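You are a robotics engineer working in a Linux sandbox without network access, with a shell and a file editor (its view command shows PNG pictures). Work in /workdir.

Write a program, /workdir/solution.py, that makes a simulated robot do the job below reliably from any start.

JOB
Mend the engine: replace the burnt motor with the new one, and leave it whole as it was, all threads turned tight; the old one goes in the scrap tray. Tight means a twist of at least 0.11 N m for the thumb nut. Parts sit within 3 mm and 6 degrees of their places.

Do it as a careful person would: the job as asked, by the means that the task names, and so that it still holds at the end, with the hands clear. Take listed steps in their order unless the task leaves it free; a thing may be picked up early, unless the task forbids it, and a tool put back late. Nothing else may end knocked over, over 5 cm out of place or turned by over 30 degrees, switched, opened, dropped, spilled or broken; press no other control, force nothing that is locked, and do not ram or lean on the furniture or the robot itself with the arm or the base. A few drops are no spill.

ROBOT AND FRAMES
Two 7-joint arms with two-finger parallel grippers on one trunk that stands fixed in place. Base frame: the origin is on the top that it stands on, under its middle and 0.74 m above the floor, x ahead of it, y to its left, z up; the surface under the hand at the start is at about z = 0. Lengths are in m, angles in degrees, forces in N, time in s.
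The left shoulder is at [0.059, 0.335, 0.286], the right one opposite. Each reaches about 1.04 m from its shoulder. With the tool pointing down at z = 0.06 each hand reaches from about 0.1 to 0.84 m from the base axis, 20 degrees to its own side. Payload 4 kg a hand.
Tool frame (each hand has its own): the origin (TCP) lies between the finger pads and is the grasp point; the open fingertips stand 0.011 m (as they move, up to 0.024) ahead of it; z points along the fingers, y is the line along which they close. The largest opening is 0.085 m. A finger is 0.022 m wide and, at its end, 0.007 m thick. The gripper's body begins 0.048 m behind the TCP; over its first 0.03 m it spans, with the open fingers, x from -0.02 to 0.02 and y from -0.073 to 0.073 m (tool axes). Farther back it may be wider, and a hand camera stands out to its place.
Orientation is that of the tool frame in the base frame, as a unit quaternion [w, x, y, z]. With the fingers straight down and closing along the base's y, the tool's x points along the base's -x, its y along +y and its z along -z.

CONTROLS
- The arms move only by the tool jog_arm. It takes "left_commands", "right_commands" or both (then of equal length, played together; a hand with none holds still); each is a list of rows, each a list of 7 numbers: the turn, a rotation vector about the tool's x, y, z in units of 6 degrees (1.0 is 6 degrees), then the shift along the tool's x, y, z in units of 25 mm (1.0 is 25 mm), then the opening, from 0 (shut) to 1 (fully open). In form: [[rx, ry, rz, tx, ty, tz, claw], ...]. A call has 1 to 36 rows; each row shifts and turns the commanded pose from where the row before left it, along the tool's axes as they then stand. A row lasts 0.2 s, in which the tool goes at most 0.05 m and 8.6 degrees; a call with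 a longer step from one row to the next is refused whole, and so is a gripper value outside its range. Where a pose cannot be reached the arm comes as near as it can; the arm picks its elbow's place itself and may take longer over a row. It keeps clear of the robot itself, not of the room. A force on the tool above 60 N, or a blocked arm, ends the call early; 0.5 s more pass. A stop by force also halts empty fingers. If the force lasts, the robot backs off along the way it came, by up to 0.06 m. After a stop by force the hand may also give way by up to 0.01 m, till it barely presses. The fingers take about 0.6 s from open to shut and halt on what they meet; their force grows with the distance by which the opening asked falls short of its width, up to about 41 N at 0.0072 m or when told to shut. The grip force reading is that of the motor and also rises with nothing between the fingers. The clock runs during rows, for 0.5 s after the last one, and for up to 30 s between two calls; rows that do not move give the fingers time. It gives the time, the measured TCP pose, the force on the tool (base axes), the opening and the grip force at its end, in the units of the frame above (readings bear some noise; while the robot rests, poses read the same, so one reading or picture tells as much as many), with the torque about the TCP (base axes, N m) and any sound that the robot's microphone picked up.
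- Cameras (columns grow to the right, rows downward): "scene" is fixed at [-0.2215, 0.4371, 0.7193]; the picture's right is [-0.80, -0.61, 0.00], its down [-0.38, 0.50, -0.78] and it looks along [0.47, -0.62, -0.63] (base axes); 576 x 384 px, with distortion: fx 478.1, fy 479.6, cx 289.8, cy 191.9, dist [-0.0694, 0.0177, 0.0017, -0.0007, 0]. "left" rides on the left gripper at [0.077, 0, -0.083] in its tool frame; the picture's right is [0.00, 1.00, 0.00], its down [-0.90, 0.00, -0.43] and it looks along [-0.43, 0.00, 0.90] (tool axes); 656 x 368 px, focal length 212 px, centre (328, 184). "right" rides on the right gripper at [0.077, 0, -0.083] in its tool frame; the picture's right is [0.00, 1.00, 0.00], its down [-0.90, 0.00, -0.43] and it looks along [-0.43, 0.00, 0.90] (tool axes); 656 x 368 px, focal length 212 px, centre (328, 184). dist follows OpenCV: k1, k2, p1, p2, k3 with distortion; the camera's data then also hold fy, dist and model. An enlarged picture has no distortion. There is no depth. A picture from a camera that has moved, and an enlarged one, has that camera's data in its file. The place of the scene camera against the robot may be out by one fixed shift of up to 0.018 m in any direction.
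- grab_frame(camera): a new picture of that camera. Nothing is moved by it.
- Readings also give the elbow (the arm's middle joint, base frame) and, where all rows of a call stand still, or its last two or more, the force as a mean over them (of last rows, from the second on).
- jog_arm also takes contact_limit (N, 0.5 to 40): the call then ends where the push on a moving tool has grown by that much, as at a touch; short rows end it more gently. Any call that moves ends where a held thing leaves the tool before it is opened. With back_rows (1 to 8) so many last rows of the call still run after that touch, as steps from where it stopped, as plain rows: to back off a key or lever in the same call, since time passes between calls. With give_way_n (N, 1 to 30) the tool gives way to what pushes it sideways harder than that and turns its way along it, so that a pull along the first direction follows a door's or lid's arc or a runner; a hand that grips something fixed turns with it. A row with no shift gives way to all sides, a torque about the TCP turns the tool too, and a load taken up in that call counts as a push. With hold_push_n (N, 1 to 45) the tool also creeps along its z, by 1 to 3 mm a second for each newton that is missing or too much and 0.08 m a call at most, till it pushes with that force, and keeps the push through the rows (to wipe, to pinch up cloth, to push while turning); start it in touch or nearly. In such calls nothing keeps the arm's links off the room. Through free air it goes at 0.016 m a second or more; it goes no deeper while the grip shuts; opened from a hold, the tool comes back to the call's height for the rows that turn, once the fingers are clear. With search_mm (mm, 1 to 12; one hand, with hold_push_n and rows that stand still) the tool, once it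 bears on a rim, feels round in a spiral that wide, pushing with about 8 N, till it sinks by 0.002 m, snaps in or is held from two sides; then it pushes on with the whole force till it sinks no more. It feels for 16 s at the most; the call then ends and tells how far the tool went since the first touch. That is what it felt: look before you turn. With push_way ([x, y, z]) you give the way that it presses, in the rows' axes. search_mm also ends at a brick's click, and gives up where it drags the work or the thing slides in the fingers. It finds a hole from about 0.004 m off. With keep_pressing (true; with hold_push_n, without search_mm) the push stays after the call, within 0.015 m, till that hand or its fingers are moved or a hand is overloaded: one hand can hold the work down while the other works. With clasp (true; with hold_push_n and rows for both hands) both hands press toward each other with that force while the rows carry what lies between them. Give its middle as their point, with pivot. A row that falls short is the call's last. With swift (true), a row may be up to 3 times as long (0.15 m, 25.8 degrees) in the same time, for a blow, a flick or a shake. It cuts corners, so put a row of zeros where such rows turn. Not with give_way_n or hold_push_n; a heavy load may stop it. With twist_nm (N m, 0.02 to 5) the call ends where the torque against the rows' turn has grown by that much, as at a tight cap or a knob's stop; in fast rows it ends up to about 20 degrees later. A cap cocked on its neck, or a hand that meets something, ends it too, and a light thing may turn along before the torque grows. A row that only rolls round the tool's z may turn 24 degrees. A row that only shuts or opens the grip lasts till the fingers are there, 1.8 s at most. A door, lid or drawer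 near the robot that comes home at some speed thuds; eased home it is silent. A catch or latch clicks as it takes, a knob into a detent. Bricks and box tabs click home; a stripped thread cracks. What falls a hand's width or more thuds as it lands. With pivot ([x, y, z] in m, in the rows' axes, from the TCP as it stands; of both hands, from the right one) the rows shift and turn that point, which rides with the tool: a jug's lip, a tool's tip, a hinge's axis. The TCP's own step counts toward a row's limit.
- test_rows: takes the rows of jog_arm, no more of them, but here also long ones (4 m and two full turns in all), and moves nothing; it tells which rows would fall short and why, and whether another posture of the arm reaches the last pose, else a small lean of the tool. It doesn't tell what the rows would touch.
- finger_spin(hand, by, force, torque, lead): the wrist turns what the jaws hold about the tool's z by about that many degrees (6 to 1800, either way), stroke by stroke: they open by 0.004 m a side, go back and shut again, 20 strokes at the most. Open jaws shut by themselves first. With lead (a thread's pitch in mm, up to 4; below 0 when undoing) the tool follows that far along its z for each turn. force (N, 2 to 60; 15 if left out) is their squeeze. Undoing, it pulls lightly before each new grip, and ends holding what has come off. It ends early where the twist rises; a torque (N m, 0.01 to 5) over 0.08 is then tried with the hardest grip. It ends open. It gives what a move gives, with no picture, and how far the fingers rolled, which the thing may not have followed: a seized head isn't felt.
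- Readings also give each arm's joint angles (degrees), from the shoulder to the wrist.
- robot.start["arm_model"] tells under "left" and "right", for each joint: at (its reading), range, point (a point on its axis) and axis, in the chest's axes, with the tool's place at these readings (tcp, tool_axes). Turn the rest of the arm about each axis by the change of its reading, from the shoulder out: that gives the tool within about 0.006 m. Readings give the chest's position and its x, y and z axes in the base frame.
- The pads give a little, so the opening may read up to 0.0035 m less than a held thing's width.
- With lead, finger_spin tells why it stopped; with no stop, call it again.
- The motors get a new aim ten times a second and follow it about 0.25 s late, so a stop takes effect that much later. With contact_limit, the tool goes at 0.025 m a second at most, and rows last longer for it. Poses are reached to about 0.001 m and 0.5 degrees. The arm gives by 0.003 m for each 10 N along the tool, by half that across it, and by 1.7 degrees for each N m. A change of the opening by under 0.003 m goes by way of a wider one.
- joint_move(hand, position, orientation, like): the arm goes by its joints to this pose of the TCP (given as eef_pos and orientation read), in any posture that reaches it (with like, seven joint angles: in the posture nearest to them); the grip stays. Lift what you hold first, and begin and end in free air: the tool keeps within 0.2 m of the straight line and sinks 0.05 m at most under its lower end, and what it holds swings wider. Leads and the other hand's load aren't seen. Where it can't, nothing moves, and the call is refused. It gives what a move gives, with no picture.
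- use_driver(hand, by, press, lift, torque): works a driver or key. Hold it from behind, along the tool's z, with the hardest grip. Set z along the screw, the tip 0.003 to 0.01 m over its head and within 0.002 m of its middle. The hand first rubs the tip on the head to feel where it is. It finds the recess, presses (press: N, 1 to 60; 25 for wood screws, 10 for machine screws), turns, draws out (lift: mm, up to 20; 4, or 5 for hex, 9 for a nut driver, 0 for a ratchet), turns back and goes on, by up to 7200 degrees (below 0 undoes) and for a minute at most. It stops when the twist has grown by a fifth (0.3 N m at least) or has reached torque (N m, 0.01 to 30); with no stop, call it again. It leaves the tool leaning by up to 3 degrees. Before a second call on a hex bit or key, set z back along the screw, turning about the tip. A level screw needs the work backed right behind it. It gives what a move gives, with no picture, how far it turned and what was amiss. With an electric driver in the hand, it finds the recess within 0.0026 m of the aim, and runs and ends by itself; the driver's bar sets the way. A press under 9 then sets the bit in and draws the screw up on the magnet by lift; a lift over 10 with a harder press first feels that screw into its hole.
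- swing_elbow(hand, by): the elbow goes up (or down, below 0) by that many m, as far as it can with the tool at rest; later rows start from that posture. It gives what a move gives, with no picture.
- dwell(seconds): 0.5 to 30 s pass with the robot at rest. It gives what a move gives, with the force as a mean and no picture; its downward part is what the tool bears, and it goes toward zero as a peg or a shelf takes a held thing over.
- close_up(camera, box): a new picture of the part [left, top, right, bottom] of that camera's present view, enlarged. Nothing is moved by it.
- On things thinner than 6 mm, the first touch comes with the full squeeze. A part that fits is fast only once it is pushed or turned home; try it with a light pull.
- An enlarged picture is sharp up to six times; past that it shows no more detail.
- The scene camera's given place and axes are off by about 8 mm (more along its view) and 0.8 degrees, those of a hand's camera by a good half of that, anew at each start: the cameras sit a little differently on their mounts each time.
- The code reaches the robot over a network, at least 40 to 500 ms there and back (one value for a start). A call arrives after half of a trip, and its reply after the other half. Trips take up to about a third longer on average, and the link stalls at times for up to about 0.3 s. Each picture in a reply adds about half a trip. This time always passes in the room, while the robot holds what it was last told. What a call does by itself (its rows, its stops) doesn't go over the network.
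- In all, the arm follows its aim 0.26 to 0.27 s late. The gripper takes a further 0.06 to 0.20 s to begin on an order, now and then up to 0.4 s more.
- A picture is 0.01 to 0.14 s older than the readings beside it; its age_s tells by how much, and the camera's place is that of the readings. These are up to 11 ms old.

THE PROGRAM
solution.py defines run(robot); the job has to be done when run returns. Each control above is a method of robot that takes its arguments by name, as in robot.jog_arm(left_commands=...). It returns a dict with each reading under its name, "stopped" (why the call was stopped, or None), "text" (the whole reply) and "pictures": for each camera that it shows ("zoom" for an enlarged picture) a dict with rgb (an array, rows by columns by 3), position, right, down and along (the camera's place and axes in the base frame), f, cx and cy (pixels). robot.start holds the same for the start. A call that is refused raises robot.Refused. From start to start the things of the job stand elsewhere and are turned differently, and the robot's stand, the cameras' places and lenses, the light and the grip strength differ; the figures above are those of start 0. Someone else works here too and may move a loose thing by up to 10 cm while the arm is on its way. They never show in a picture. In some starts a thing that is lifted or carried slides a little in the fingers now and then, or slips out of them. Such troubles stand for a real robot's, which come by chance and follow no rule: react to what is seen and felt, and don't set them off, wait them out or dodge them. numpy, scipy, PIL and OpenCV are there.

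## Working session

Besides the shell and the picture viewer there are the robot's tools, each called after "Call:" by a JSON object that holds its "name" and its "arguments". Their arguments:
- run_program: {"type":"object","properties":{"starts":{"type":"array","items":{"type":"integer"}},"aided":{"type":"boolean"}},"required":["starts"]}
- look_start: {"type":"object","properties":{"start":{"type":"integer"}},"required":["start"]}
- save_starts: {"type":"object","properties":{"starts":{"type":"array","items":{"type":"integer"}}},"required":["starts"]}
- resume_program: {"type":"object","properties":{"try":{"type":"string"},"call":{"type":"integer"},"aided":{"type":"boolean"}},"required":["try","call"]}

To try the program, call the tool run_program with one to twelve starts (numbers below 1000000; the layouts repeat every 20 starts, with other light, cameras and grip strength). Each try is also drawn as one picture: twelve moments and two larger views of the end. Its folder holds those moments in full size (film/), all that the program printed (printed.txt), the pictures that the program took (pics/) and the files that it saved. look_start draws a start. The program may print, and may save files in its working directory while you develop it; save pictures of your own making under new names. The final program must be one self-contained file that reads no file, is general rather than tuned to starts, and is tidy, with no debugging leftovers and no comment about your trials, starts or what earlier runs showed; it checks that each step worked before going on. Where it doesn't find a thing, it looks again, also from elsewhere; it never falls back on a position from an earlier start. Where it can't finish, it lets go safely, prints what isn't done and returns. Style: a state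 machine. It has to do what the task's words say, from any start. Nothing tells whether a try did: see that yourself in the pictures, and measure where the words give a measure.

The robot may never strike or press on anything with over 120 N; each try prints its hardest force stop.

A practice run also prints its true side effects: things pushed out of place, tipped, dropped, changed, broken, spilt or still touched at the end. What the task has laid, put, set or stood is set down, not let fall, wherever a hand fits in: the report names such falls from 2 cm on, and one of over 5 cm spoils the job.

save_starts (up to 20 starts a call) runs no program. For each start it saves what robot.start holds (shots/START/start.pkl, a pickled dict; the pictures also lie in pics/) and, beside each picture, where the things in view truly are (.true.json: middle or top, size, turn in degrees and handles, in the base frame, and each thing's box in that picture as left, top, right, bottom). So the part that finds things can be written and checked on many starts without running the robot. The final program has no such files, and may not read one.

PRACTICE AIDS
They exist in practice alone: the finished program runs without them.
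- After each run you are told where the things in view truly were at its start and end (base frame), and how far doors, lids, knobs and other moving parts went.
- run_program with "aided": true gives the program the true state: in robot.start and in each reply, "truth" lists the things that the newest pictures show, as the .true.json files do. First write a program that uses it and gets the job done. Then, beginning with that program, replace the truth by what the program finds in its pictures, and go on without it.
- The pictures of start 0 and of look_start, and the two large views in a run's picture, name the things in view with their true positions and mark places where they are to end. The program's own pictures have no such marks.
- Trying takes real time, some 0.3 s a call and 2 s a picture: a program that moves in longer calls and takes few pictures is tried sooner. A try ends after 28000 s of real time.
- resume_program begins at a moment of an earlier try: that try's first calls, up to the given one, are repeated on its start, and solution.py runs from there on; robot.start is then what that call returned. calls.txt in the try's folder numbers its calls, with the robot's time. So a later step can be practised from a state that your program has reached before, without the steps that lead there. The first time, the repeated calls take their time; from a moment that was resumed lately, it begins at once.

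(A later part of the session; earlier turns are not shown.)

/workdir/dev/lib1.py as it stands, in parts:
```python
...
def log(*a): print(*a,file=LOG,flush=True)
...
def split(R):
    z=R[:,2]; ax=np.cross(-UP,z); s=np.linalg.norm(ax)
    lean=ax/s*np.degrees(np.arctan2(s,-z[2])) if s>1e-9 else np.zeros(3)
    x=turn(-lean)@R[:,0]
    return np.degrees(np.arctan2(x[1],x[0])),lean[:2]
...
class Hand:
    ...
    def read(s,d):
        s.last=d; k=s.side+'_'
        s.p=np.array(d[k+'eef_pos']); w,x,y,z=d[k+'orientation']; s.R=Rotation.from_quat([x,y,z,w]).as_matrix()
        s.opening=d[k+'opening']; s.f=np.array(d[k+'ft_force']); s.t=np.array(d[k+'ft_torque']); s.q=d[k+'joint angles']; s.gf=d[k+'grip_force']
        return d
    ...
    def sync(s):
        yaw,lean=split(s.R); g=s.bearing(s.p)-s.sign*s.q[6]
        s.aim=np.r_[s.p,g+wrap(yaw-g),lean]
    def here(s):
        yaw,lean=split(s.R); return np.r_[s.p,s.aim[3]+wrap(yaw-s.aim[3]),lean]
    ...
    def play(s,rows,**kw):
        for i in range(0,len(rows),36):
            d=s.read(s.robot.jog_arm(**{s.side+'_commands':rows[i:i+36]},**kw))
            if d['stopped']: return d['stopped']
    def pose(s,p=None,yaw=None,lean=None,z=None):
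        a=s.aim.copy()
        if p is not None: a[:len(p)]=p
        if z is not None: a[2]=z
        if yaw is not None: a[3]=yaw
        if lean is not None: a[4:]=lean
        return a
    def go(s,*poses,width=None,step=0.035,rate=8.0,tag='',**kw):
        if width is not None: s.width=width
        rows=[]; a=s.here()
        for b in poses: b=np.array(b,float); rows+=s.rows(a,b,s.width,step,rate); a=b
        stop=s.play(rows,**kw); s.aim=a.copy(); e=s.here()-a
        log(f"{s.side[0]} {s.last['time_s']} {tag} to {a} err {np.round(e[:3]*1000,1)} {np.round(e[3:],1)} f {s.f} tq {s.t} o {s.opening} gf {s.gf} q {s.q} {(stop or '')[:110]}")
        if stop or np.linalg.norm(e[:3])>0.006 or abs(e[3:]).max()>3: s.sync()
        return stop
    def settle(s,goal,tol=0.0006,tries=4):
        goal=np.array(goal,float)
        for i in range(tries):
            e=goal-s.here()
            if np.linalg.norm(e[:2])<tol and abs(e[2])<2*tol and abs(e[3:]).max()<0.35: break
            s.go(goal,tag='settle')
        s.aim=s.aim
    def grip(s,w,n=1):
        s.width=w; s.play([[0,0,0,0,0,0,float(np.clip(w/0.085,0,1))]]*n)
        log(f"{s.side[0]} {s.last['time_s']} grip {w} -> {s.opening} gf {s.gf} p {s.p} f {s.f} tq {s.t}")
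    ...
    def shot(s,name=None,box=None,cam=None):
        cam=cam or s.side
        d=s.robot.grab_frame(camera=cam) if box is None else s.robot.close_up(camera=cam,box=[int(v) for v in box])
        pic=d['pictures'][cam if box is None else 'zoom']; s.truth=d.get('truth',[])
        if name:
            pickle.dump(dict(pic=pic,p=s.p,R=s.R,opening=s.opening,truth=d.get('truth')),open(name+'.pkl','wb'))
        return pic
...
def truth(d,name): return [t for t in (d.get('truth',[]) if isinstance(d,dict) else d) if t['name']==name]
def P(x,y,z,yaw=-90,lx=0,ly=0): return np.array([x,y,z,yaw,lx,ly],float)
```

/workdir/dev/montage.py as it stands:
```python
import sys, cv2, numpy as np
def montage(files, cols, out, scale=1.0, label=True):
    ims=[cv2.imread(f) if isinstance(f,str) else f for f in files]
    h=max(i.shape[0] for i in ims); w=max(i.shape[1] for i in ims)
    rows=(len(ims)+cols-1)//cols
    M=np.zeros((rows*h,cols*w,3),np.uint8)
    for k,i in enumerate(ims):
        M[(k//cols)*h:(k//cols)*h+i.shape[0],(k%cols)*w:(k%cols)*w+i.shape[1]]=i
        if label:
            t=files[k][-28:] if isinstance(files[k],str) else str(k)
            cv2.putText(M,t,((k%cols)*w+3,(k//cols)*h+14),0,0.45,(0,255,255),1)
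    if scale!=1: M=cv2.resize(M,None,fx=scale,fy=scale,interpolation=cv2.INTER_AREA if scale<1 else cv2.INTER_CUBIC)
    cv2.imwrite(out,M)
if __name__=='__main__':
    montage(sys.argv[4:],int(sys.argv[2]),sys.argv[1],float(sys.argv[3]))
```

```bash
cd /workdir/runs/010_start12; grep -v "^l [0-9.]* \( to\|settle\|grip\)" log.txt | sed -e 's/ q \[[^]]*\]//' -e 's/  */ /g' -e 's/the force on the tool changed by as much as was asked.*/F/' | cut -c1-420 | head -64
```

```text
OFF [-0.0009 0. 0.0004 -0.2549 0.2058 -0.1526]
l 540.4 LOWER to [ 0.181 -0.079 0.0716 -89.5 0. 0. ] err [-0.7 -1.4 3.7] [-0. 0.2 0. ] f [-1.7 -1.8 -0.3] tq [-0.04 0.01 -0.03] o 0.0239 gf 31.7 stopped in row 6 (left hand): F
ABOVE SEAT -0.00029999999999998084
 new motor [0.18, -0.079, 0.056] [0.064, 0.024, 0.026] -89.0 0 [0.043, 0.069]
OFF [ 0.0001 0. -0.0015 -0.081 0.324 0.1617]
TRIAL motor clamp 0 0 tips at 0.05600000000000001
l 565.8 LOWER to [ 0.1801 -0.081 0.0847 -89.5 0. 0. ] err [-0.7 0.1 38.7] [ 0.1 0.1 -0.1] f [0.7 0.7 0.7] tq [ 0.02 0.02 -0.03] o 0.024 gf 32.2 stopped in row 11 (left hand): F
ABOVE SEAT 0.034699999999999995
SEARCH 569.8 [ 0.1793 -0.0812 0.0886 -89.3517 -0.2436 0.0797] [ 0.6 0.1 -0.6] [ 0.02 0. -0.03] stopped in row 2 (left hand): it sank and bears again, or is held from two sides; the commanded pose is now the measured one | time_s: 569.8
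ABOVE SEAT -0.00010000000000000286
 motor clamp [0.179, -0.081, 0.067] [0.112, 0.024, 0.015] -89.0 0 [0.059, 0.074]
 engine chassis [0.18, -0.05, 0.062] [0.226, 0.056, 0.106] -89.0 0 [0.009, 0.115]
 motor clamp [0.179, -0.081, 0.067] [0.112, 0.024, 0.015] -89.0 0 [0.059, 0.074]
 engine chassis [0.18, -0.05, 0.062] [0.226, 0.056, 0.106] -89.0 0 [0.009, 0.115]
OFF [-0.0004 0.0003 -0.0002 0. 0. -0.1621]
TRIAL ballast block 0.002 0 tips at 0.04100000000000001
l 595.5 LOWER to [ 0.1816 -0.0807 0.0952 -89.5 0. 0. ] err [-0.9 1.3 34.1] [-0. 0. -0.2] f [ 0.3 -0.5 -2.9] tq [0.05 0.01 0.05] o 0.0341 gf 31.5 stopped in row 8 (left hand): F
ABOVE SEAT 0.030100000000000002
SEARCH 601.4 [ 0.1791 -0.0794 0.0991 -89.5138 0.0007 -0.1621] [-0.1 0.9 -1.8] [-0.03 0. 0. ] stopped in row 2 (left hand): it sank and bears again, or is held from two sides; the commanded pose is now the measured one | time_s: 601.4
ABOVE SEAT -0.00010000000000000286
 ballast block [0.179, -0.08, 0.08] [0.116, 0.034, 0.012] -90.0 0 [0.074, 0.086]
 engine chassis [0.18, -0.05, 0.062] [0.226, 0.056, 0.106] -90.0 0 [0.009, 0.115]
 ballast block [0.179, -0.08, 0.08] [0.116, 0.034, 0.012] -90.0 0 [0.074, 0.086]
 engine chassis [0.18, -0.05, 0.062] [0.226, 0.056, 0.106] -90.0 0 [0.009, 0.115]
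OFF [ 0.0002 -0.0002 -0.0001 -0.0788 0.0788 -0.0832]
OFF [ 0.0011 0.0002 0.0002 -0.3242 0. 0. ]
TRIAL circuit board 0 0.002 tips at 0.029000000000000012
l 643.4 LOWER to [ 0.1811 -0.0788 0.1079 -89.5 0. 0. ] err [ 1.4 -0. 33.2] [0.1 0. 0. ] f [-0.6 0.9 1.5] tq [-0.04 0. 0.02] o 0.0301 gf 32.0 stopped in row 4 (left hand): F
ABOVE SEAT 0.029200000000000004
SEARCH 648.8 [ 0.1808 -0.0802 0.112 -89.6758 0.1621 0.0005] [-0.3 0. 0.9] [ 0.1 0. -0.04] stopped in row 2 (left hand): it sank and bears again, or is held from two sides; the commanded pose is now the measured one | time_s: 648.8
ABOVE SEAT 0.00010000000000000286
 circuit board [0.181, -0.08, 0.092] [0.112, 0.03, 0.012] -90.0 1 [0.085, 0.1]
 engine chassis [0.18, -0.05, 0.062] [0.226, 0.056, 0.106] -90.0 0 [0.009, 0.115]
 circuit board [0.181, -0.08, 0.092] [0.112, 0.03, 0.012] -90.0 0 [0.086, 0.098]
 engine chassis [0.18, -0.05, 0.062] [0.226, 0.056, 0.106] -90.0 0 [0.009, 0.115]
OFF [ 0.0005 0.0007 -0.0005 -0.4049 -0.162 0.0006]
l 678.0 LOWER to [ 0.1805 -0.0493 0.0985 -89.5 0. 0. ] err [ 1.1 -0.4 46.7] [ 0.1 -0.2 -0.1] f [-0.4 -0.3 -0.5] tq [-0.14 0.04 0. ] o 0.0417 gf 31.4 stopped in row 13 (left hand): F
ABOVE SEAT 0.0427
SEARCH 685.7 [ 0.1796 -0.0491 0.1028 -89.3517 0.2454 -0.4038] [ 0. -0.1 -1. ] [-0.17 0.03 -0.01] stopped in row 2 (left hand): it sank and bears again, or is held from two sides; the commanded pose is now the measured one | time_s: 685.7
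ABOVE SEAT 0.0003000000000000086
 engine body [0.18, -0.048, 0.085] [0.206, 0.056, 0.084] -89.0 0 [0.043, 0.128]
 engine chassis [0.18, -0.05, 0.062] [0.226, 0.056, 0.106] -90.0 0 [0.009, 0.115]
 engine body [0.18, -0.048, 0.085] [0.206, 0.056, 0.084] -89.0 0 [0.043, 0.127]
 engine chassis [0.18, -0.05, 0.062] [0.226, 0.056, 0.106] -90.0 0 [0.009, 0.115]
OFF [-0.0001 -0.0005 -0.0003 0. 0.2431 -0.4052]
nut bottom 0.10969999999999999
 thumb nut [0.18, -0.129, 0.119] [0.022, 0.022, 0.016] -95.0 0 [0.111, 0.127]
turn 0 730.2 [ 0.1801 -0.1289 0.1346 99.8166 -0.0877 0.0738] [-2. 1.5 3.8] [ 0.03 -0.01 0. ] 0.0213 31.5 | time_s: 730.2 {}
back 739.0 [ 0.1796 -0.1299 0.1335 99.6552 0.0876 -0.0739] [ 0.7 -2.2 0.5] [-0.05 0.08 0.01] 0.0212 24.4 | time_s: 739.0 {}
turn 1 749.2 [ 0.1795 -0.1297 0.1326 99.2447 0.0131 -0.1615] [ 1.9 -1.7 2.3] [ 0.04 -0.04 0.02] 0.0212 24.7 | time_s: 749.2 {}
back 758.4 [ 0.1799 -0.1289 0.1316 99.3321 0.1484 0.1748] [-2.5 1. 3.8] [0. 0.04 0.02] 0.0213 24.3 | time_s: 758.4 {}
turn 2 765.1 [ 0.1808 -0.1291 0.1307 99.3321 0.0874 -0.0742] [-1.3 0.5 0.2] [-0.04 -0.05 -0.02] 0.0213 24.8 | time_s: 765.1 {}
back 773.5 [ 0.1807 -0.1291 0.1308 99.3321 0.249 -0.061 ] [ 1. 0.4 -0.2] [0.02 0. 0. ] 0.0212 25.0 | time_s: 773.5 {}
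turn 3 779.5 [ 0.1805 -0.129 0.1304 99.4062 0.2488 -0.0608] [ 0.3 -1.7 0.3] [ 0.03 -0.12 -0.01] 0.0212 24.7 | time_s: 779.5 {}
back 787.0 [ 0.1804 -0.129 0.1311 99.2447 0.2618 -0.2226] [-0.1 -0.5 0.3] [ 0.02 -0.01 0. ] 0.0211 24.4 | time_s: 787.0 {}
turn 4 792.9 [ 0.1805 -0.129 0.1304 99.2447 0.1745 -0.1484] [-0.6 -0.5 -0.2] [ 0.02 0. -0.04] 0.0211 24.4 | time_s: 792.9 {}
back 800.5 [ 0.1803 -0.1285 0.1315 99.4936 0.0875 -0.0741] [1.3 1.6 0.1] [ 0. 0. -0.01] 0.021 24.7 | time_s: 800.5 {}
turn 5 806.4 [ 0.1803 -0.1285 0.1305 99.0832 0.0872 -0.0743] [-0.3 0.7 -0.1] [ 0.01 -0.08 0. ] 0.021 24.9 | time_s: 806.4 {}
back 815.0 [ 0.18 -0.1295 0.1317 99.4062 0.1006 -0.2355] [ 1.4 -1.9 -1.2] [-0.04 0.01 0.01] 0.0211 25.2 | time_s: 815.0 {}
turn 6 816.1 [ 0.1799 -0.1292 0.1315 89.1896 0.1609 -0.1632] [ 1.5 -0.1 -0.3] [-0.05 0.09 -0.09] 0.0211 24.7 stopped in row 3 (left hand): the torque grew by the amount asked; the commanded pose is now the measured one | time_s: 816.1 {}
feel 817.8 [ 0.18 -0.1292 0.1315 89.3517 0.2427 -0.0824] [0.6 0.8 0.7] [0.02 0.12 0.01] 0.0211 24.1 | time_s: 817.8 {}
 thumb nut [0.18, -0.129, 0.114] [0.022, 0.022, 0.016] -106.0 0 [0.106, 0.122]
 engine chassis [0.18, -0.05, 0.062] [0.226, 0.056, 0.106] -90.0 0 [0.009, 0.115]
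regrip 825.5 [ 0.1803 -0.1292 0.1316 -15.5149 -0.1445 -0.2116] [-0.2 2. -0.3] [ 0. 0. -0.02] 0.0224 31.9 | time_s: 825.5 {}
```

```bash
cd /workdir/runs/010_start12; grep -v "^l [0-9.]* \( to\|settle\|grip\)" log.txt | sed -e 's/ q \[[^]]*\]//' -e 's/  */ /g' -e 's/the force on the tool changed by as much as was asked.*/F/' | cut -c1-330 | tail -n +65 | grep -v "^right\|^chest\|^left_elbow\|^truth"
```

```text
time_s: 838.3
left_eef_pos: [0.1801, -0.1293, 0.1313]
left_orientation: [0.0, 0.946, -0.326, 0.003]
left_ft_force: [-0.3, 0.2, 0.0]
left_mean force: [-0.04, 0.07, 0.07]
left_ft_torque: [0.02, 0.02, 0.0]
left_opening: 0.033
left_grip_force: 0.0
left_joint angles: [86.3, 33.4, 16.7, 96.4, -11.3, 51.7, -27.2]
fingers rolled: 16.0
strokes: 2
stopped: the twist at the wrist rose to the torque asked for
 thumb nut [0.18, -0.129, 0.114] [0.022, 0.022, 0.016] -113.0 0 [0.106, 0.122]
 thumb nut [0.361, 0.269, 0.008] [0.022, 0.022, 0.016] 76.0 0 [0.0, 0.016]
 engine chassis [0.18, -0.05, 0.062] [0.226, 0.056, 0.106] -90.0 0 [0.009, 0.115]
OFF [-0.0005 0.0007 -0.0001 -0.081 -0.1617 0.324 ]
nut bottom 0.11490000000000002
 thumb nut [0.18, -0.129, 0.114] [0.022, 0.022, 0.016] -113.0 0 [0.106, 0.122]
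 thumb nut [0.181, -0.032, 0.123] [0.022, 0.022, 0.016] -91.0 1 [0.115, 0.131]
turn 0 877.5 [ 0.1806 -0.0335 0.1359 103.325 -0.3409 0.1234] [ 0.7 -2.2 2. ] [ 0.03 -0.05 0.03] 0.0213 31.9 | time_s: 877.5 {}
back 885.1 [ 0.1803 -0.0331 0.1345 103.2351 -0.0711 -0.0898] [-0.3 0.5 -0.1] [ 0. -0.02 -0.01] 0.0214 24.8 | time_s: 885.1 {}
turn 1 895.2 [ 0.1804 -0.0335 0.1338 103.325 0.2133 0.2698] [0.1 1.9 3.3] [0.02 0. 0.01] 0.0214 24.3 | time_s: 895.2 {}
back 903.0 [ 0.18 -0.0332 0.1321 103.396 -0.1609 -0.0189] [-0.8 1.2 0.3] [-0.04 0.01 0.01] 0.0211 25.1 | time_s: 903.0 {}
turn 2 909.6 [ 0.1802 -0.0332 0.1313 103.2351 -0.0898 0.0711] [1.4 1.6 0.3] [-0.02 -0.04 0.01] 0.0211 25.3 | time_s: 909.6 {}
back 918.3 [ 0.18 -0.0335 0.1331 103.2351 -0.161 -0.0187] [-1.2 -2.8 0.2] [ 0.03 -0.02 0. ] 0.0212 24.7 | time_s: 918.3 {}
turn 3 924.1 [ 0.1799 -0.0318 0.1321 102.9844 -0.3218 -0.0366] [-1.8 1.9 0. ] [-0.04 -0.06 -0.02] 0.0212 24.6 | time_s: 924.1 {}
back 932.1 [ 0.1797 -0.0325 0.1317 103.0741 0. 0. ] [-0.8 -1.3 1.8] [ 0.02 -0.03 0.03] 0.0214 24.7 | time_s: 932.1 {}
turn 4 938.6 [ 0.18 -0.0322 0.1308 103.325 0. 0. ] [ 0.2 -0.4 0.1] [ 0.04 -0.02 -0.02] 0.0214 25.0 | time_s: 938.6 {}
back 946.0 [ 0.1799 -0.0333 0.132 102.9844 0.1079 -0.2322] [ 1. -1.1 0.3] [-0.01 -0.02 0.02] 0.0214 24.6 | time_s: 946.0 {}
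turn 5 951.9 [ 0.1794 -0.0328 0.1313 102.9131 -0.0896 0.0714] [0.1 1.4 0.3] [-0.01 -0.05 -0.02] 0.0214 24.4 | time_s: 951.9 {}
back 960.0 [ 0.1796 -0.0331 0.1327 103.0741 -0.0713 -0.0897] [ 0.3 0. -0.7] [ 0.02 -0.02 0. ] 0.0211 25.2 | time_s: 960.0 {}
turn 6 961.7 [ 0.1777 -0.0326 0.1325 51.9514 -0.0502 0.103 ] [-2.2 0.3 0.3] [-0.06 -0.04 -0.07] 0.0211 25.5 stopped in row 5 (left hand): the torque grew by the amount asked; the commanded pose is now the measured one | time_s: 961.7 {}
feel 963.4 [ 0.1779 -0.0326 0.1325 52.2076 -0.1008 0.2058] [-2.2 -1.2 0.4] [-0.09 -0.03 0.02] 0.0211 24.7 | time_s: 963.4 {}
 thumb nut [0.18, -0.031, 0.114] [0.022, 0.022, 0.016] -142.0 0 [0.106, 0.122]
 engine chassis [0.179, -0.048, 0.062] [0.226, 0.056, 0.106] -90.0 0 [0.009, 0.115]
regrip 972.3 [ 0.1811 -0.0316 0.1328 -11.5922 0.5584 -0.1718] [1.4 4.2 1.4] [ 0.03 -0.01 0. ] 0.0215 31.4 | time_s: 972.3 {}
tight 0 974.5 [ 0.1811 -0.0317 0.1328 -15.6284 0.2114 -0.1446] [0.2 4.1 1.2] [ 0.19 -0.08 0.04] 0.0215 32.1 | time_s: 974.5 {}
tight 1 976.6 [ 0.181 -0.032 0.1328 -19.6972 0.167 -0.378 ] [2.8 4.2 2.1] [0.04 0.06 0.05] 0.0215 32.2 | time_s: 976.6 {}
tight 2 978.7 [ 0.181 -0.032 0.1326 -23.5413 0.201 -0.1589] [1.6 2.5 0.1] [-0.01 0.01 0.12] 0.0215 32.2 | time_s: 978.7 {}
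tight 3 980.8 [ 0.1814 -0.0325 0.1327 -27.2945 0.2799 -0.3037] [2.7 3.3 0.4] [ 0.02 -0.05 0.08] 0.0215 32.1 | time_s: 980.8 {}
tight 4 982.9 [ 0.1814 -0.0327 0.1328 -31.4345 0.2998 -0.2033] [ 2.4 1.8 -0.1] [-0.05 -0.04 0.09] 0.0215 31.7 | time_s: 982.9 {}
tight 5 985.0 [ 0.1811 -0.0329 0.1328 -35.5286 0.2925 -0.2141] [2.5 2.5 0.8] [-0.04 -0.01 0.15] 0.0215 31.7 | time_s: 985.0 {}
tight 6 987.1 [ 0.181 -0.0332 0.1327 -39.4079 0.1079 -0.0387] [3.7 1. 0.2] [ 0.12 -0.05 0.17] 0.0215 31.5 | time_s: 987.1 {}
tight 7 989.2 [ 0.181 -0.033 0.1323 -43.688 0.1275 -0.2981] [ 1.6 -1.4 -0.8] [ 0.02 -0.08 0.1 ] 0.0215 31.8 | time_s: 989.2 {}
tight 8 991.3 [ 0.1804 -0.0331 0.1319 -47.6458 0.0123 -0.2559] [ 1.3 2. -0.5] [ 0.04 -0.09 0.07] 0.0222 31.4 | time_s: 991.3 {}
tight 9 993.4 [ 0.1804 -0.0333 0.1316 -51.439 0.3097 -0.1492] [ 0.7 2.9 -0.2] [0.04 0.08 0.09] 0.0222 31.6 | time_s: 993.4 {}
tight 10 995.5 [ 0.1797 -0.0335 0.1317 -55.6398 0.5064 -0.2672] [1.5 2. 0.6] [ 0.04 -0.04 0.06] 0.0214 32.2 | time_s: 995.5 {}
tight 11 997.6 [ 0.1802 -0.0336 0.1314 -59.4898 0.199 -0.1137] [1.2 2.9 0.3] [ 0.07 -0.07 0.04] 0.0214 31.9 | time_s: 997.6 {}
tight 12 999.7 [ 0.1806 -0.0336 0.1314 -63.5978 0.037 -0.1578] [ 0.5 -0.9 -0.4] [-0.04 0.02 0.06] 0.021 31.5 | time_s: 999.7 {}
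tight 13 1001.9 [ 0.1804 -0.0333 0.1314 -67.5709 0.0315 -0.159 ] [-0.1 0.5 0.7] [0.03 0.04 0.09] 0.021 32.3 | time_s: 1001.9 {}
tight 14 1004.0 [ 0.1801 -0.0336 0.1314 -71.4483 0.0522 -0.3198] [ 2.7 2.1 -0.5] [ 0. -0.06 0.11] 0.0217 32.2 | time_s: 1004.0 {}
tight 15 1006.9 [ 0.1801 -0.0334 0.1313 -75.4585 0.0205 -0.1607] [ 0.5 -0.4 -1. ] [-0.01 0.07 0.09] 0.0217 32.1 | time_s: 1006.9 {}
 thumb nut [0.178, -0.128, 0.114] [0.022, 0.022, 0.016] -114.0 0 [0.106, 0.122]
 thumb nut [0.18, -0.032, 0.114] [0.022, 0.022, 0.016] -172.0 0 [0.106, 0.122]
 engine chassis [0.179, -0.049, 0.062] [0.226, 0.056, 0.106] -91.0 0 [0.009, 0.115]
```

```bash
cd /workdir; for d in runs/007_start*; do echo $d $(grep "grip 0 " $d/log.txt | head -2 | sed 's/.*gf \([0-9.]*\).*/\1/'); done
cat > dev/e9.py <<'E'
def nut(L,y):
    L.shot(); t=min(truth(L.truth,'thumb nut'),key=lambda t:abs(t['centre'][1]-y)); c=truth(L.truth,'engine chassis')+truth(L.truth,'engine body'); return t['yaw'],c[0]['yaw'] if c else None,t['centre']
def tq(L,n=3):
    v=[L.t[2]]
    for i in range(n): L.play([[0,0,0,0,0,0,L.width/0.085]]); v.append(L.t[2])
    return np.array(v)
def run(robot):
    L=Hand(robot,'left'); R=Hand(robot,'right')
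    y0=truth(robot.start,'scrap tray inside')[0]['top'][1]+0.18
    R.go(R.pose(z=0.38),P(0.38,-0.5,0.38,90))
    L.go(L.pose(z=0.38),P(0.2,y0,0.3,-90),width=0.034)
    y=y0+0.017; g=P(0.18,y,0.132,-90)
    L.go(P(0.18,y,0.16)); L.go(g); L.settle(g); L.grip(0); log('N start',nut(L,y),tq(L),L.opening,L.gf)
    for d,n in ((-6,8),(5,22)):
        for i in range(n):
            L.play([[0,0,d/6,0,0,0,0]]); log('N',d,round(L.here()[3],1),tq(L,2),L.opening,nut(L,y)[:2],L.last['stopped'],[l for l in L.last['text'].split('\n') if 'sound' in l or 'hear' in l])
    L.sync(); L.grip(0.034); L.go(L.pose(z=0.16)); L.go(P(0.18,y0-0.079,0.16)); y=y0-0.079; c=nut(L,y)[2]; g=P(c[0],c[1],0.132); L.go(g); L.settle(g)
    L.grip(0); L.play([[0,0,-15/6,0,0,0,0]]*4); L.sync(); L.grip(0.03); L.go(g); L.settle(g); log('S start',nut(L,y))
    for t in (0.12,0.15,0.18,0.22,0.28,0.4):
        L.read(robot.finger_spin(hand='left',by=120,force=20,torque=t,lead=0.8)); log('S',t,L.last['time_s'],L.last['text'].split('truth')[0].split('\n')[-5:],L.last['stopped'],nut(L,y))
    print('done')
E
cat dev/lib1.py dev/e9.py > solution.py
```

```text
runs/007_start12 31.5 31.7
runs/007_start19 37.2 37.4
runs/007_start2 24.6 24.3
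runs/007_start6 39.3 39.4
```

Call:
{"name": "run_program", "arguments": {"starts": [2,6,19], "aided": true}}

```text
start 2: the program ran to its end; ended at 208 s after 157 calls; force stops 0; side effects: none; picture: runs/011_start2/film.png
truly, at the start (base frame, m): new motor middle [0.287, 0.147, 0.012], turned 74.0 degrees; engine body middle [0.18, -0.048, 0.085], turned -90.0 degrees; thumb nut middle [0.18, -0.033, 0.114], turned -90.0 degrees; thumb nut middle [0.18, -0.129, 0.114], turned -90.0 degrees; scrap tray inside top [0.18, -0.23, 0.013], turned -90.0 degrees; engine leaflet middle [0.469, -0.014, 0.133], turned -107.0 degrees; blue plug middle [0.426, -0.555, 0.007], turned -90.0 degrees; scrap tray middle [0.18, -0.23, 0.019], turned -90.0 degrees; blue plug middle [0.426, -0.609, 0.007], turned -90.0 degrees; blue lead middle [0.301, -0.582, 0.003]
truly, at the end (base frame, m): new motor middle [0.287, 0.147, 0.012], turned 74.0 degrees; engine body middle [0.18, -0.049, 0.085], turned -91.0 degrees; thumb nut middle [0.181, -0.034, 0.114], turned -125.0 degrees; thumb nut middle [0.179, -0.13, 0.114], turned -126.0 degrees; scrap tray inside top [0.181, -0.23, 0.013], turned -90.0 degrees; engine chassis middle [0.18, -0.051, 0.062], turned -91.0 degrees; service board middle [0.181, -0.05, 0.011], turned -90.0 degrees; scrap tray middle [0.181, -0.23, 0.019], turned -90.0 degrees; engine leaflet middle [0.469, -0.014, 0.133], turned -107.0 degrees; blue plug middle [0.426, -0.555, 0.007], turned -90.0 degrees; blue plug middle [0.426, -0.609, 0.007], turned -90.0 degrees; blue lead middle [0.301, -0.582, 0.003]; purple plug middle [0.426, -0.661, 0.007], turned -90.0 degrees; purple lead middle [0.301, -0.688, 0.003];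 purple plug middle [0.426, -0.715, 0.007], turned -90.0 degrees
done

start 6: the program ran to its end; ended at 210 s after 155 calls; force stops 0; side effects: none; picture: runs/011_start6/film.png
truly, at the start (base frame, m): new motor middle [0.138, 0.149, 0.022], turned -74.0 degrees; engine body middle [0.18, -0.048, 0.085], turned -90.0 degrees; thumb nut middle [0.18, -0.033, 0.114], turned -90.0 degrees; thumb nut middle [0.18, -0.129, 0.114], turned -90.0 degrees; scrap tray inside top [0.18, -0.23, 0.013], turned -90.0 degrees; engine leaflet middle [0.462, -0.096, 0.133], turned -87.0 degrees; blue plug middle [0.426, -0.555, 0.007], turned -90.0 degrees; blue plug middle [0.426, -0.609, 0.007], turned -90.0 degrees; purple plug middle [0.426, -0.661, 0.007], turned -90.0 degrees; blue lead middle [0.301, -0.582, 0.003]; purple plug middle [0.426, -0.715, 0.007], turned -90.0 degrees; purple lead middle [0.301, -0.688, 0.003]
truly, at the end (base frame, m): new motor middle [0.138, 0.149, 0.022], turned -74.0 degrees; engine body middle [0.179, -0.049, 0.085], turned -91.0 degrees; thumb nut middle [0.18, -0.034, 0.114], turned -130.0 degrees; thumb nut middle [0.178, -0.13, 0.114], turned -132.0 degrees; scrap tray inside top [0.18, -0.23, 0.013], turned -90.0 degrees; engine chassis middle [0.179, -0.051, 0.062], turned -91.0 degrees; service board middle [0.18, -0.05, 0.011], turned -90.0 degrees; scrap tray middle [0.18, -0.23, 0.019], turned -90.0 degrees; engine leaflet middle [0.462, -0.096, 0.133], turned -87.0 degrees; blue plug middle [0.426, -0.555, 0.007], turned -90.0 degrees; blue plug middle [0.426, -0.609, 0.007], turned -90.0 degrees; blue lead middle [0.301, -0.582, 0.003]; purple plug middle [0.426, -0.661, 0.007], turned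 -90.0 degrees; purple lead middle [0.301, -0.688, 0.003]; purple plug middle [0.426, -0.715, 0.007], turned -90.0 degrees
done

start 19: the program ran to its end; ended at 222 s after 159 calls; force stops 0; side effects: none; picture: runs/011_start19/film.png
truly, at the start (base frame, m): new motor middle [0.147, 0.247, 0.022], turned 109.0 degrees; engine body middle [0.18, 0.052, 0.085], turned -90.0 degrees; thumb nut middle [0.18, 0.067, 0.114], turned -90.0 degrees; thumb nut middle [0.18, -0.029, 0.114], turned -90.0 degrees; scrap tray inside top [0.18, -0.13, 0.013], turned -90.0 degrees; engine leaflet middle [0.41, 0.05, 0.133], turned -89.0 degrees; scrap tray middle [0.18, -0.13, 0.019], turned -90.0 degrees; engine chassis middle [0.18, 0.05, 0.062], turned -90.0 degrees; service board middle [0.18, 0.05, 0.011], turned -90.0 degrees
truly, at the end (base frame, m): new motor middle [0.147, 0.247, 0.022], turned 109.0 degrees; engine body middle [0.179, 0.052, 0.085], turned -92.0 degrees; thumb nut middle [0.179, 0.067, 0.114], turned -132.0 degrees; thumb nut middle [0.177, -0.029, 0.114], turned -135.0 degrees; engine chassis middle [0.179, 0.05, 0.062], turned -92.0 degrees; service board middle [0.18, 0.05, 0.011], turned -90.0 degrees; scrap tray middle [0.18, -0.13, 0.019], turned -90.0 degrees; engine leaflet middle [0.41, 0.05, 0.133], turned -89.0 degrees; blue plug middle [0.426, -0.509, 0.007], turned -90.0 degrees; blue plug middle [0.426, -0.455, 0.007], turned -90.0 degrees; purple plug middle [0.426, -0.561, 0.007], turned -90.0 degrees; blue lead middle [0.301, -0.482, 0.003]; purple plug middle [0.426, -0.615, 0.007], turned -90.0 degrees; purple lead middle [0.301, -0.588, 0.003]; green plug middle [0.426, -0.667, 0.007],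 turned -90.0 degrees; green lead middle [0.301, -0.694, 0.003]
done
```

```bash
cd /workdir/runs; for s in 2 6 19; do echo == $s; grep "^N\|^S" 011_start$s/log.txt | sed -e 's/  */ /g' -e 's/None \[\]//' -e "s/'left_joint angles[^]]*\]', //" -e "s/'right[^']*', //g" -e "s/'chest[^']*', //g"| cut -c1-250 | awk 'NR%1==0'; done
```

```text
== 2
N start (-90.0, -90.0, [0.18, -0.033, 0.114]) [-0.01 -0.01 0.02 -0.02] 0.0222 25.1
N -6 -84.0 [-0.01 0.04 0.02] 0.0222 (-84.0, -90.0) 
N -6 -77.7 [ 0. 0.02 -0.03] 0.0222 (-78.0, -90.0) 
N -6 -72.0 [ 0.02 -0.01 -0.01] 0.0222 (-72.0, -90.0) 
N -6 -65.9 [-0.01 0. 0.03] 0.0222 (-66.0, -90.0) 
N -6 -59.9 [-0.01 0.03 0. ] 0.0222 (-60.0, -90.0) 
N -6 -53.7 [0.02 0.01 0.01] 0.0222 (-54.0, -90.0) 
N -6 -47.6 [ 0.01 -0.02 -0.06] 0.0222 (-48.0, -90.0) 
N -6 -41.7 [-0.03 -0.01 0.01] 0.0222 (-42.0, -90.0) 
N 5 -46.7 [ 0.02 0.01 -0.01] 0.0222 (-47.0, -90.0) 
N 5 -51.7 [0.02 0.02 0.02] 0.0222 (-52.0, -90.0) 
N 5 -56.7 [ 0.02 0.02 -0.01] 0.0222 (-57.0, -90.0) 
N 5 -61.8 [0. 0. 0.02] 0.0222 (-62.0, -90.0) 
N 5 -66.9 [ 0.02 -0.01 0. ] 0.0222 (-67.0, -90.0) 
N 5 -71.8 [-0.03 0.01 0.01] 0.0222 (-72.0, -90.0) 
N 5 -76.7 [-0.01 -0.02 0. ] 0.0222 (-77.0, -90.0) 
N 5 -81.8 [0.02 0.02 0.03] 0.0222 (-82.0, -90.0) 
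N 5 -86.7 [0.04 0.01 0.05] 0.0222 (-87.0, -90.0) 
N 5 -91.8 [0.05 0. 0.03] 0.0222 (-92.0, -90.0) 
N 5 -96.6 [0.03 0. 0. ] 0.0222 (-97.0, -90.0) 
N 5 -101.8 [ 0.06 0.05 -0.05] 0.0222 (-102.0, -90.0) 
N 5 -106.9 [0.08 0.04 0.06] 0.0222 (-106.0, -90.0) 
N 5 -111.8 [0.1 0.03 0.02] 0.0222 (-107.0, -90.0) 
N 5 -116.7 [0.07 0.01 0.04] 0.0213 (-107.0, -90.0) 
N 5 -121.7 [0.12 0.02 0.06] 0.0214 (-109.0, -90.0) 
N 5 -126.5 [0.11 0.06 0.06] 0.0214 (-113.0, -90.0) 
N 5 -131.3 [0.21 0.06 0.07] 0.0214 (-115.0, -90.0) 
N 5 -136.4 [0.23 0.12 0.08] 0.0214 (-119.0, -90.0) 
N 5 -141.4 [0.27 0.05 0.1 ] 0.0213 (-123.0, -90.0) 
N 5 -146.5 [0.25 0.17 0.11] 0.0213 (-124.0, -90.0) 
N 5 -151.4 [0.18 0.01 0.08] 0.0216 (-124.0, -90.0) 
S start (-30.0, -91.0, [0.179, -0.129, 0.114])
S 0.12 138.1 ['fingers rolled: 67.0', 'strokes: 3', 'stopped: the twist at the wrist rose to the torque asked for'] the twist at the wrist rose to the torque asked for (-109.0, -91.0, [0.179, -0.129, 0.114])
S 0.15 151.0 ['fingers rolled: 12.0', 'strokes: 2', 'stopped: the twist at the wrist rose to the torque asked for'] the twist at the wrist rose to the torque asked for (-111.0, -91.0, [0.179, -0.129, 0.114])
S 0.18 162.8 ['fingers rolled: 1.0', 'strokes: 2', 'stopped: the twist at the wrist rose to the torque asked for'] the twist at the wrist rose to the torque asked for (-116.0, -91.0, [0.179, -0.129, 0.114])
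S 0.22 174.4 ['fingers rolled: 1.0', 'strokes: 2', 'stopped: the twist at the wrist rose to the torque asked for'] the twist at the wrist rose to the torque asked for (-121.0, -91.0, [0.179, -0.129, 0.114])
S 0.28 188.2 ['fingers rolled: 29.0', 'strokes: 2', 'stopped: the twist at the wrist rose to the torque asked for'] the twist at the wrist rose to the torque asked for (-124.0, -91.0, [0.179, -0.129, 0.114])
S 0.4 207.2 ['fingers rolled: 120.0', 'strokes: 2'] None (-126.0, -91.0, [0.179, -0.13, 0.114])
== 6
N start (-90.0, -90.0, [0.18, -0.033, 0.114]) [-0.01 0. 0.01 0.01] 0.0219 40.1
N -6 -83.8 [-0.03 -0.03 0. ] 0.0219 (-84.0, -90.0) 
N -6 -77.9 [-0.04 0. 0.02] 0.0219 (-78.0, -90.0) 
N -6 -71.9 [-0.01 0.01 0.02] 0.0219 (-72.0, -90.0) 
N -6 -66.1 [ 0.01 -0.03 0.01] 0.0219 (-66.0, -90.0) 
N -6 -60.0 [-0.03 0. -0.02] 0.0219 (-60.0, -90.0) 
N -6 -54.1 [-0.03 -0.01 0. ] 0.0219 (-54.0, -90.0) 
N -6 -48.0 [-0.01 -0.03 -0.02] 0.0219 (-48.0, -90.0) 
N -6 -42.1 [0. 0. 0.01] 0.0219 (-42.0, -90.0) 
N 5 -46.7 [ 0.02 0.01 -0.01] 0.0219 (-47.0, -90.0) 
N 5 -51.7 [ 0. 0.03 -0.01] 0.0219 (-52.0, -90.0) 
N 5 -57.1 [0.05 0. 0.02] 0.0219 (-57.0, -90.0) 
N 5 -62.0 [ 0.05 -0.01 -0.02] 0.0219 (-62.0, -90.0) 
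N 5 -66.7 [ 0.02 0. -0.04] 0.0219 (-67.0, -90.0) 
N 5 -71.7 [0.04 0. 0. ] 0.0219 (-72.0, -90.0) 
N 5 -76.9 [ 0. -0.03 0.03] 0.0219 (-77.0, -90.0) 
N 5 -82.1 [ 0.01 0.04 -0.02] 0.0219 (-82.0, -90.0) 
N 5 -87.0 [0.04 0.01 0.02] 0.0219 (-87.0, -90.0) 
N 5 -91.6 [0. 0.04 0.02] 0.0219 (-92.0, -90.0) 
N 5 -96.5 [0.06 0.08 0.03] 0.0219 (-97.0, -90.0) 
N 5 -101.6 [0.12 0.01 0.01] 0.0219 (-102.0, -90.0) 
N 5 -106.8 [0.11 0. 0.01] 0.0219 (-107.0, -90.0) 
N 5 -111.3 [0.11 0.11 0.03] 0.0219 (-111.0, -90.0) 
N 5 -116.5 [0.15 0.09 0.05] 0.0219 (-115.0, -90.0) 
N 5 -121.4 [0.08 0.06 0.04] 0.0217 (-115.0, -90.0) 
N 5 -126.6 [0.05 0.02 0.04] 0.0217 (-115.0, -90.0) 
N 5 -131.6 [0.19 0.09 0.07] 0.0215 (-116.0, -90.0) 
N 5 -136.3 [0.26 0.12 0.1 ] 0.0215 (-120.0, -90.0) 
N 5 -141.2 [0.27 0.18 0.08] 0.0215 (-124.0, -90.0) 
N 5 -146.6 [0.2 0.09 0.08] 0.0214 (-128.0, -91.0) 
N 5 -151.2 [0.32 0.15 0.09] 0.0214 (-130.0, -91.0) 
S start (-31.0, -91.0, [0.178, -0.13, 0.114])
S 0.12 143.7 ['fingers rolled: 66.0', 'strokes: 3', 'stopped: the twist at the wrist rose to the torque asked for'] the twist at the wrist rose to the torque asked for (-111.0, -91.0, [0.178, -0.13, 0.114])
S 0.15 155.1 ['fingers rolled: 1.0', 'strokes: 2', 'stopped: the twist at the wrist rose to the torque asked for'] the twist at the wrist rose to the torque asked for (-121.0, -91.0, [0.178, -0.13, 0.114])
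S 0.18 166.9 ['fingers rolled: 1.0', 'strokes: 2', 'stopped: the twist at the wrist rose to the torque asked for'] the twist at the wrist rose to the torque asked for (-129.0, -91.0, [0.178, -0.13, 0.114])
S 0.22 178.7 ['fingers rolled: 1.0', 'strokes: 2', 'stopped: the twist at the wrist rose to the torque asked for'] the twist at the wrist rose to the torque asked for (-130.0, -91.0, [0.178, -0.13, 0.114])
S 0.28 190.8 ['fingers rolled: 1.0', 'strokes: 2', 'stopped: the twist at the wrist rose to the torque asked for'] the twist at the wrist rose to the torque asked for (-131.0, -91.0, [0.178, -0.13, 0.114])
S 0.4 209.9 ['fingers rolled: 120.0', 'strokes: 3'] None (-132.0, -91.0, [0.178, -0.13, 0.114])
== 19
N start (-90.0, -90.0, [0.18, 0.067, 0.114]) [-0.02 0.01 0.04 -0.02] 0.0218 37.9
N -6 -84.1 [-0.06 0.03 0.02] 0.0218 (-84.0, -90.0) 
N -6 -78.2 [ 0.02 -0.03 0.01] 0.0218 (-78.0, -90.0) 
N -6 -72.0 [0. 0. 0.] 0.0218 (-72.0, -90.0) 
N -6 -66.1 [0.01 0.02 0.02] 0.0218 (-66.0, -90.0) 
N -6 -60.3 [-0.02 -0.02 -0.02] 0.0218 (-60.0, -90.0) 
N -6 -54.1 [0. 0.02 0.01] 0.0218 (-54.0, -90.0) 
N -6 -48.0 [-0.01 0. -0.02] 0.0218 (-48.0, -90.0) 
N -6 -42.2 [-0.03 0.04 0. ] 0.0218 (-42.0, -90.0) 
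N 5 -46.9 [ 0.01 -0.06 -0.01] 0.0218 (-47.0, -90.0) 
N 5 -51.7 [-0.01 0.02 0. ] 0.0218 (-52.0, -90.0) 
N 5 -57.1 [ 0. -0.03 -0.01] 0.0218 (-57.0, -90.0) 
N 5 -62.0 [ 0. -0.05 -0.01] 0.0218 (-62.0, -90.0) 
N 5 -67.0 [ 0. -0.02 0. ] 0.0218 (-67.0, -90.0) 
N 5 -71.9 [0.04 0.01 0.03] 0.0218 (-72.0, -90.0) 
N 5 -76.9 [-0.02 0.01 0. ] 0.0218 (-77.0, -90.0) 
N 5 -81.8 [0.01 0.02 0.01] 0.0218 (-82.0, -90.0) 
N 5 -87.0 [ 0.06 0.04 -0.03] 0.0218 (-87.0, -90.0) 
N 5 -91.8 [ 0.01 0.01 -0.03] 0.0218 (-92.0, -90.0) 
N 5 -97.0 [ 0.04 0. -0.03] 0.0218 (-97.0, -90.0) 
N 5 -101.6 [ 0.11 0.01 -0.04] 0.0218 (-102.0, -90.0) 
N 5 -107.0 [ 0.12 0.07 -0.02] 0.0218 (-107.0, -90.0) 
N 5 -111.8 [0.12 0.07 0.01] 0.0218 (-111.0, -90.0) 
N 5 -116.7 [0.1 0.07 0.05] 0.0218 (-113.0, -90.0) 
N 5 -121.8 [ 0.06 0.03 -0.06] 0.0219 (-113.0, -90.0) 
N 5 -126.7 [0.11 0. 0.1 ] 0.0212 (-114.0, -90.0) 
N 5 -131.6 [0.18 0.09 0.04] 0.0212 (-117.0, -90.0) 
N 5 -136.6 [0.18 0.14 0. ] 0.0212 (-121.0, -90.0) 
N 5 -141.6 [0.25 0.13 0.09] 0.0212 (-125.0, -92.0) 
N 5 -146.4 [0.29 0.21 0.06] 0.0217 (-128.0, -92.0) 
N 5 -151.0 [0.32 0.26 0.1 ] 0.0217 (-132.0, -92.0) 
S start (-31.0, -91.0, [0.177, -0.028, 0.114])
S 0.12 150.7 ['fingers rolled: 66.0', 'strokes: 3', 'stopped: the twist at the wrist rose to the torque asked for'] the twist at the wrist rose to the torque asked for (-111.0, -91.0, [0.177, -0.028, 0.114])
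S 0.15 162.2 ['fingers rolled: 2.0', 'strokes: 2', 'stopped: the twist at the wrist rose to the torque asked for'] the twist at the wrist rose to the torque asked for (-125.0, -91.0, [0.177, -0.028, 0.114])
S 0.18 173.7 ['fingers rolled: 0.0', 'strokes: 2', 'stopped: the twist at the wrist rose to the torque asked for'] the twist at the wrist rose to the torque asked for (-128.0, -91.0, [0.177, -0.028, 0.114])
S 0.22 185.7 ['fingers rolled: 2.0', 'strokes: 2', 'stopped: the twist at the wrist rose to the torque asked for'] the twist at the wrist rose to the torque asked for (-131.0, -91.0, [0.177, -0.029, 0.114])
S 0.28 203.5 ['fingers rolled: 120.0', 'strokes: 3'] None (-133.0, -91.0, [0.177, -0.029, 0.114])
S 0.4 221.1 ['fingers rolled: 120.0', 'strokes: 2'] None (-135.0, -92.0, [0.177, -0.029, 0.114])
```

```bash
cd /workdir; python3 dev/montage.py dev/m1.png 4 0.75 $(for i in $(seq 0 19); do ls shots/$i/pics/*left.png; done)
```

```text
(no output)
```

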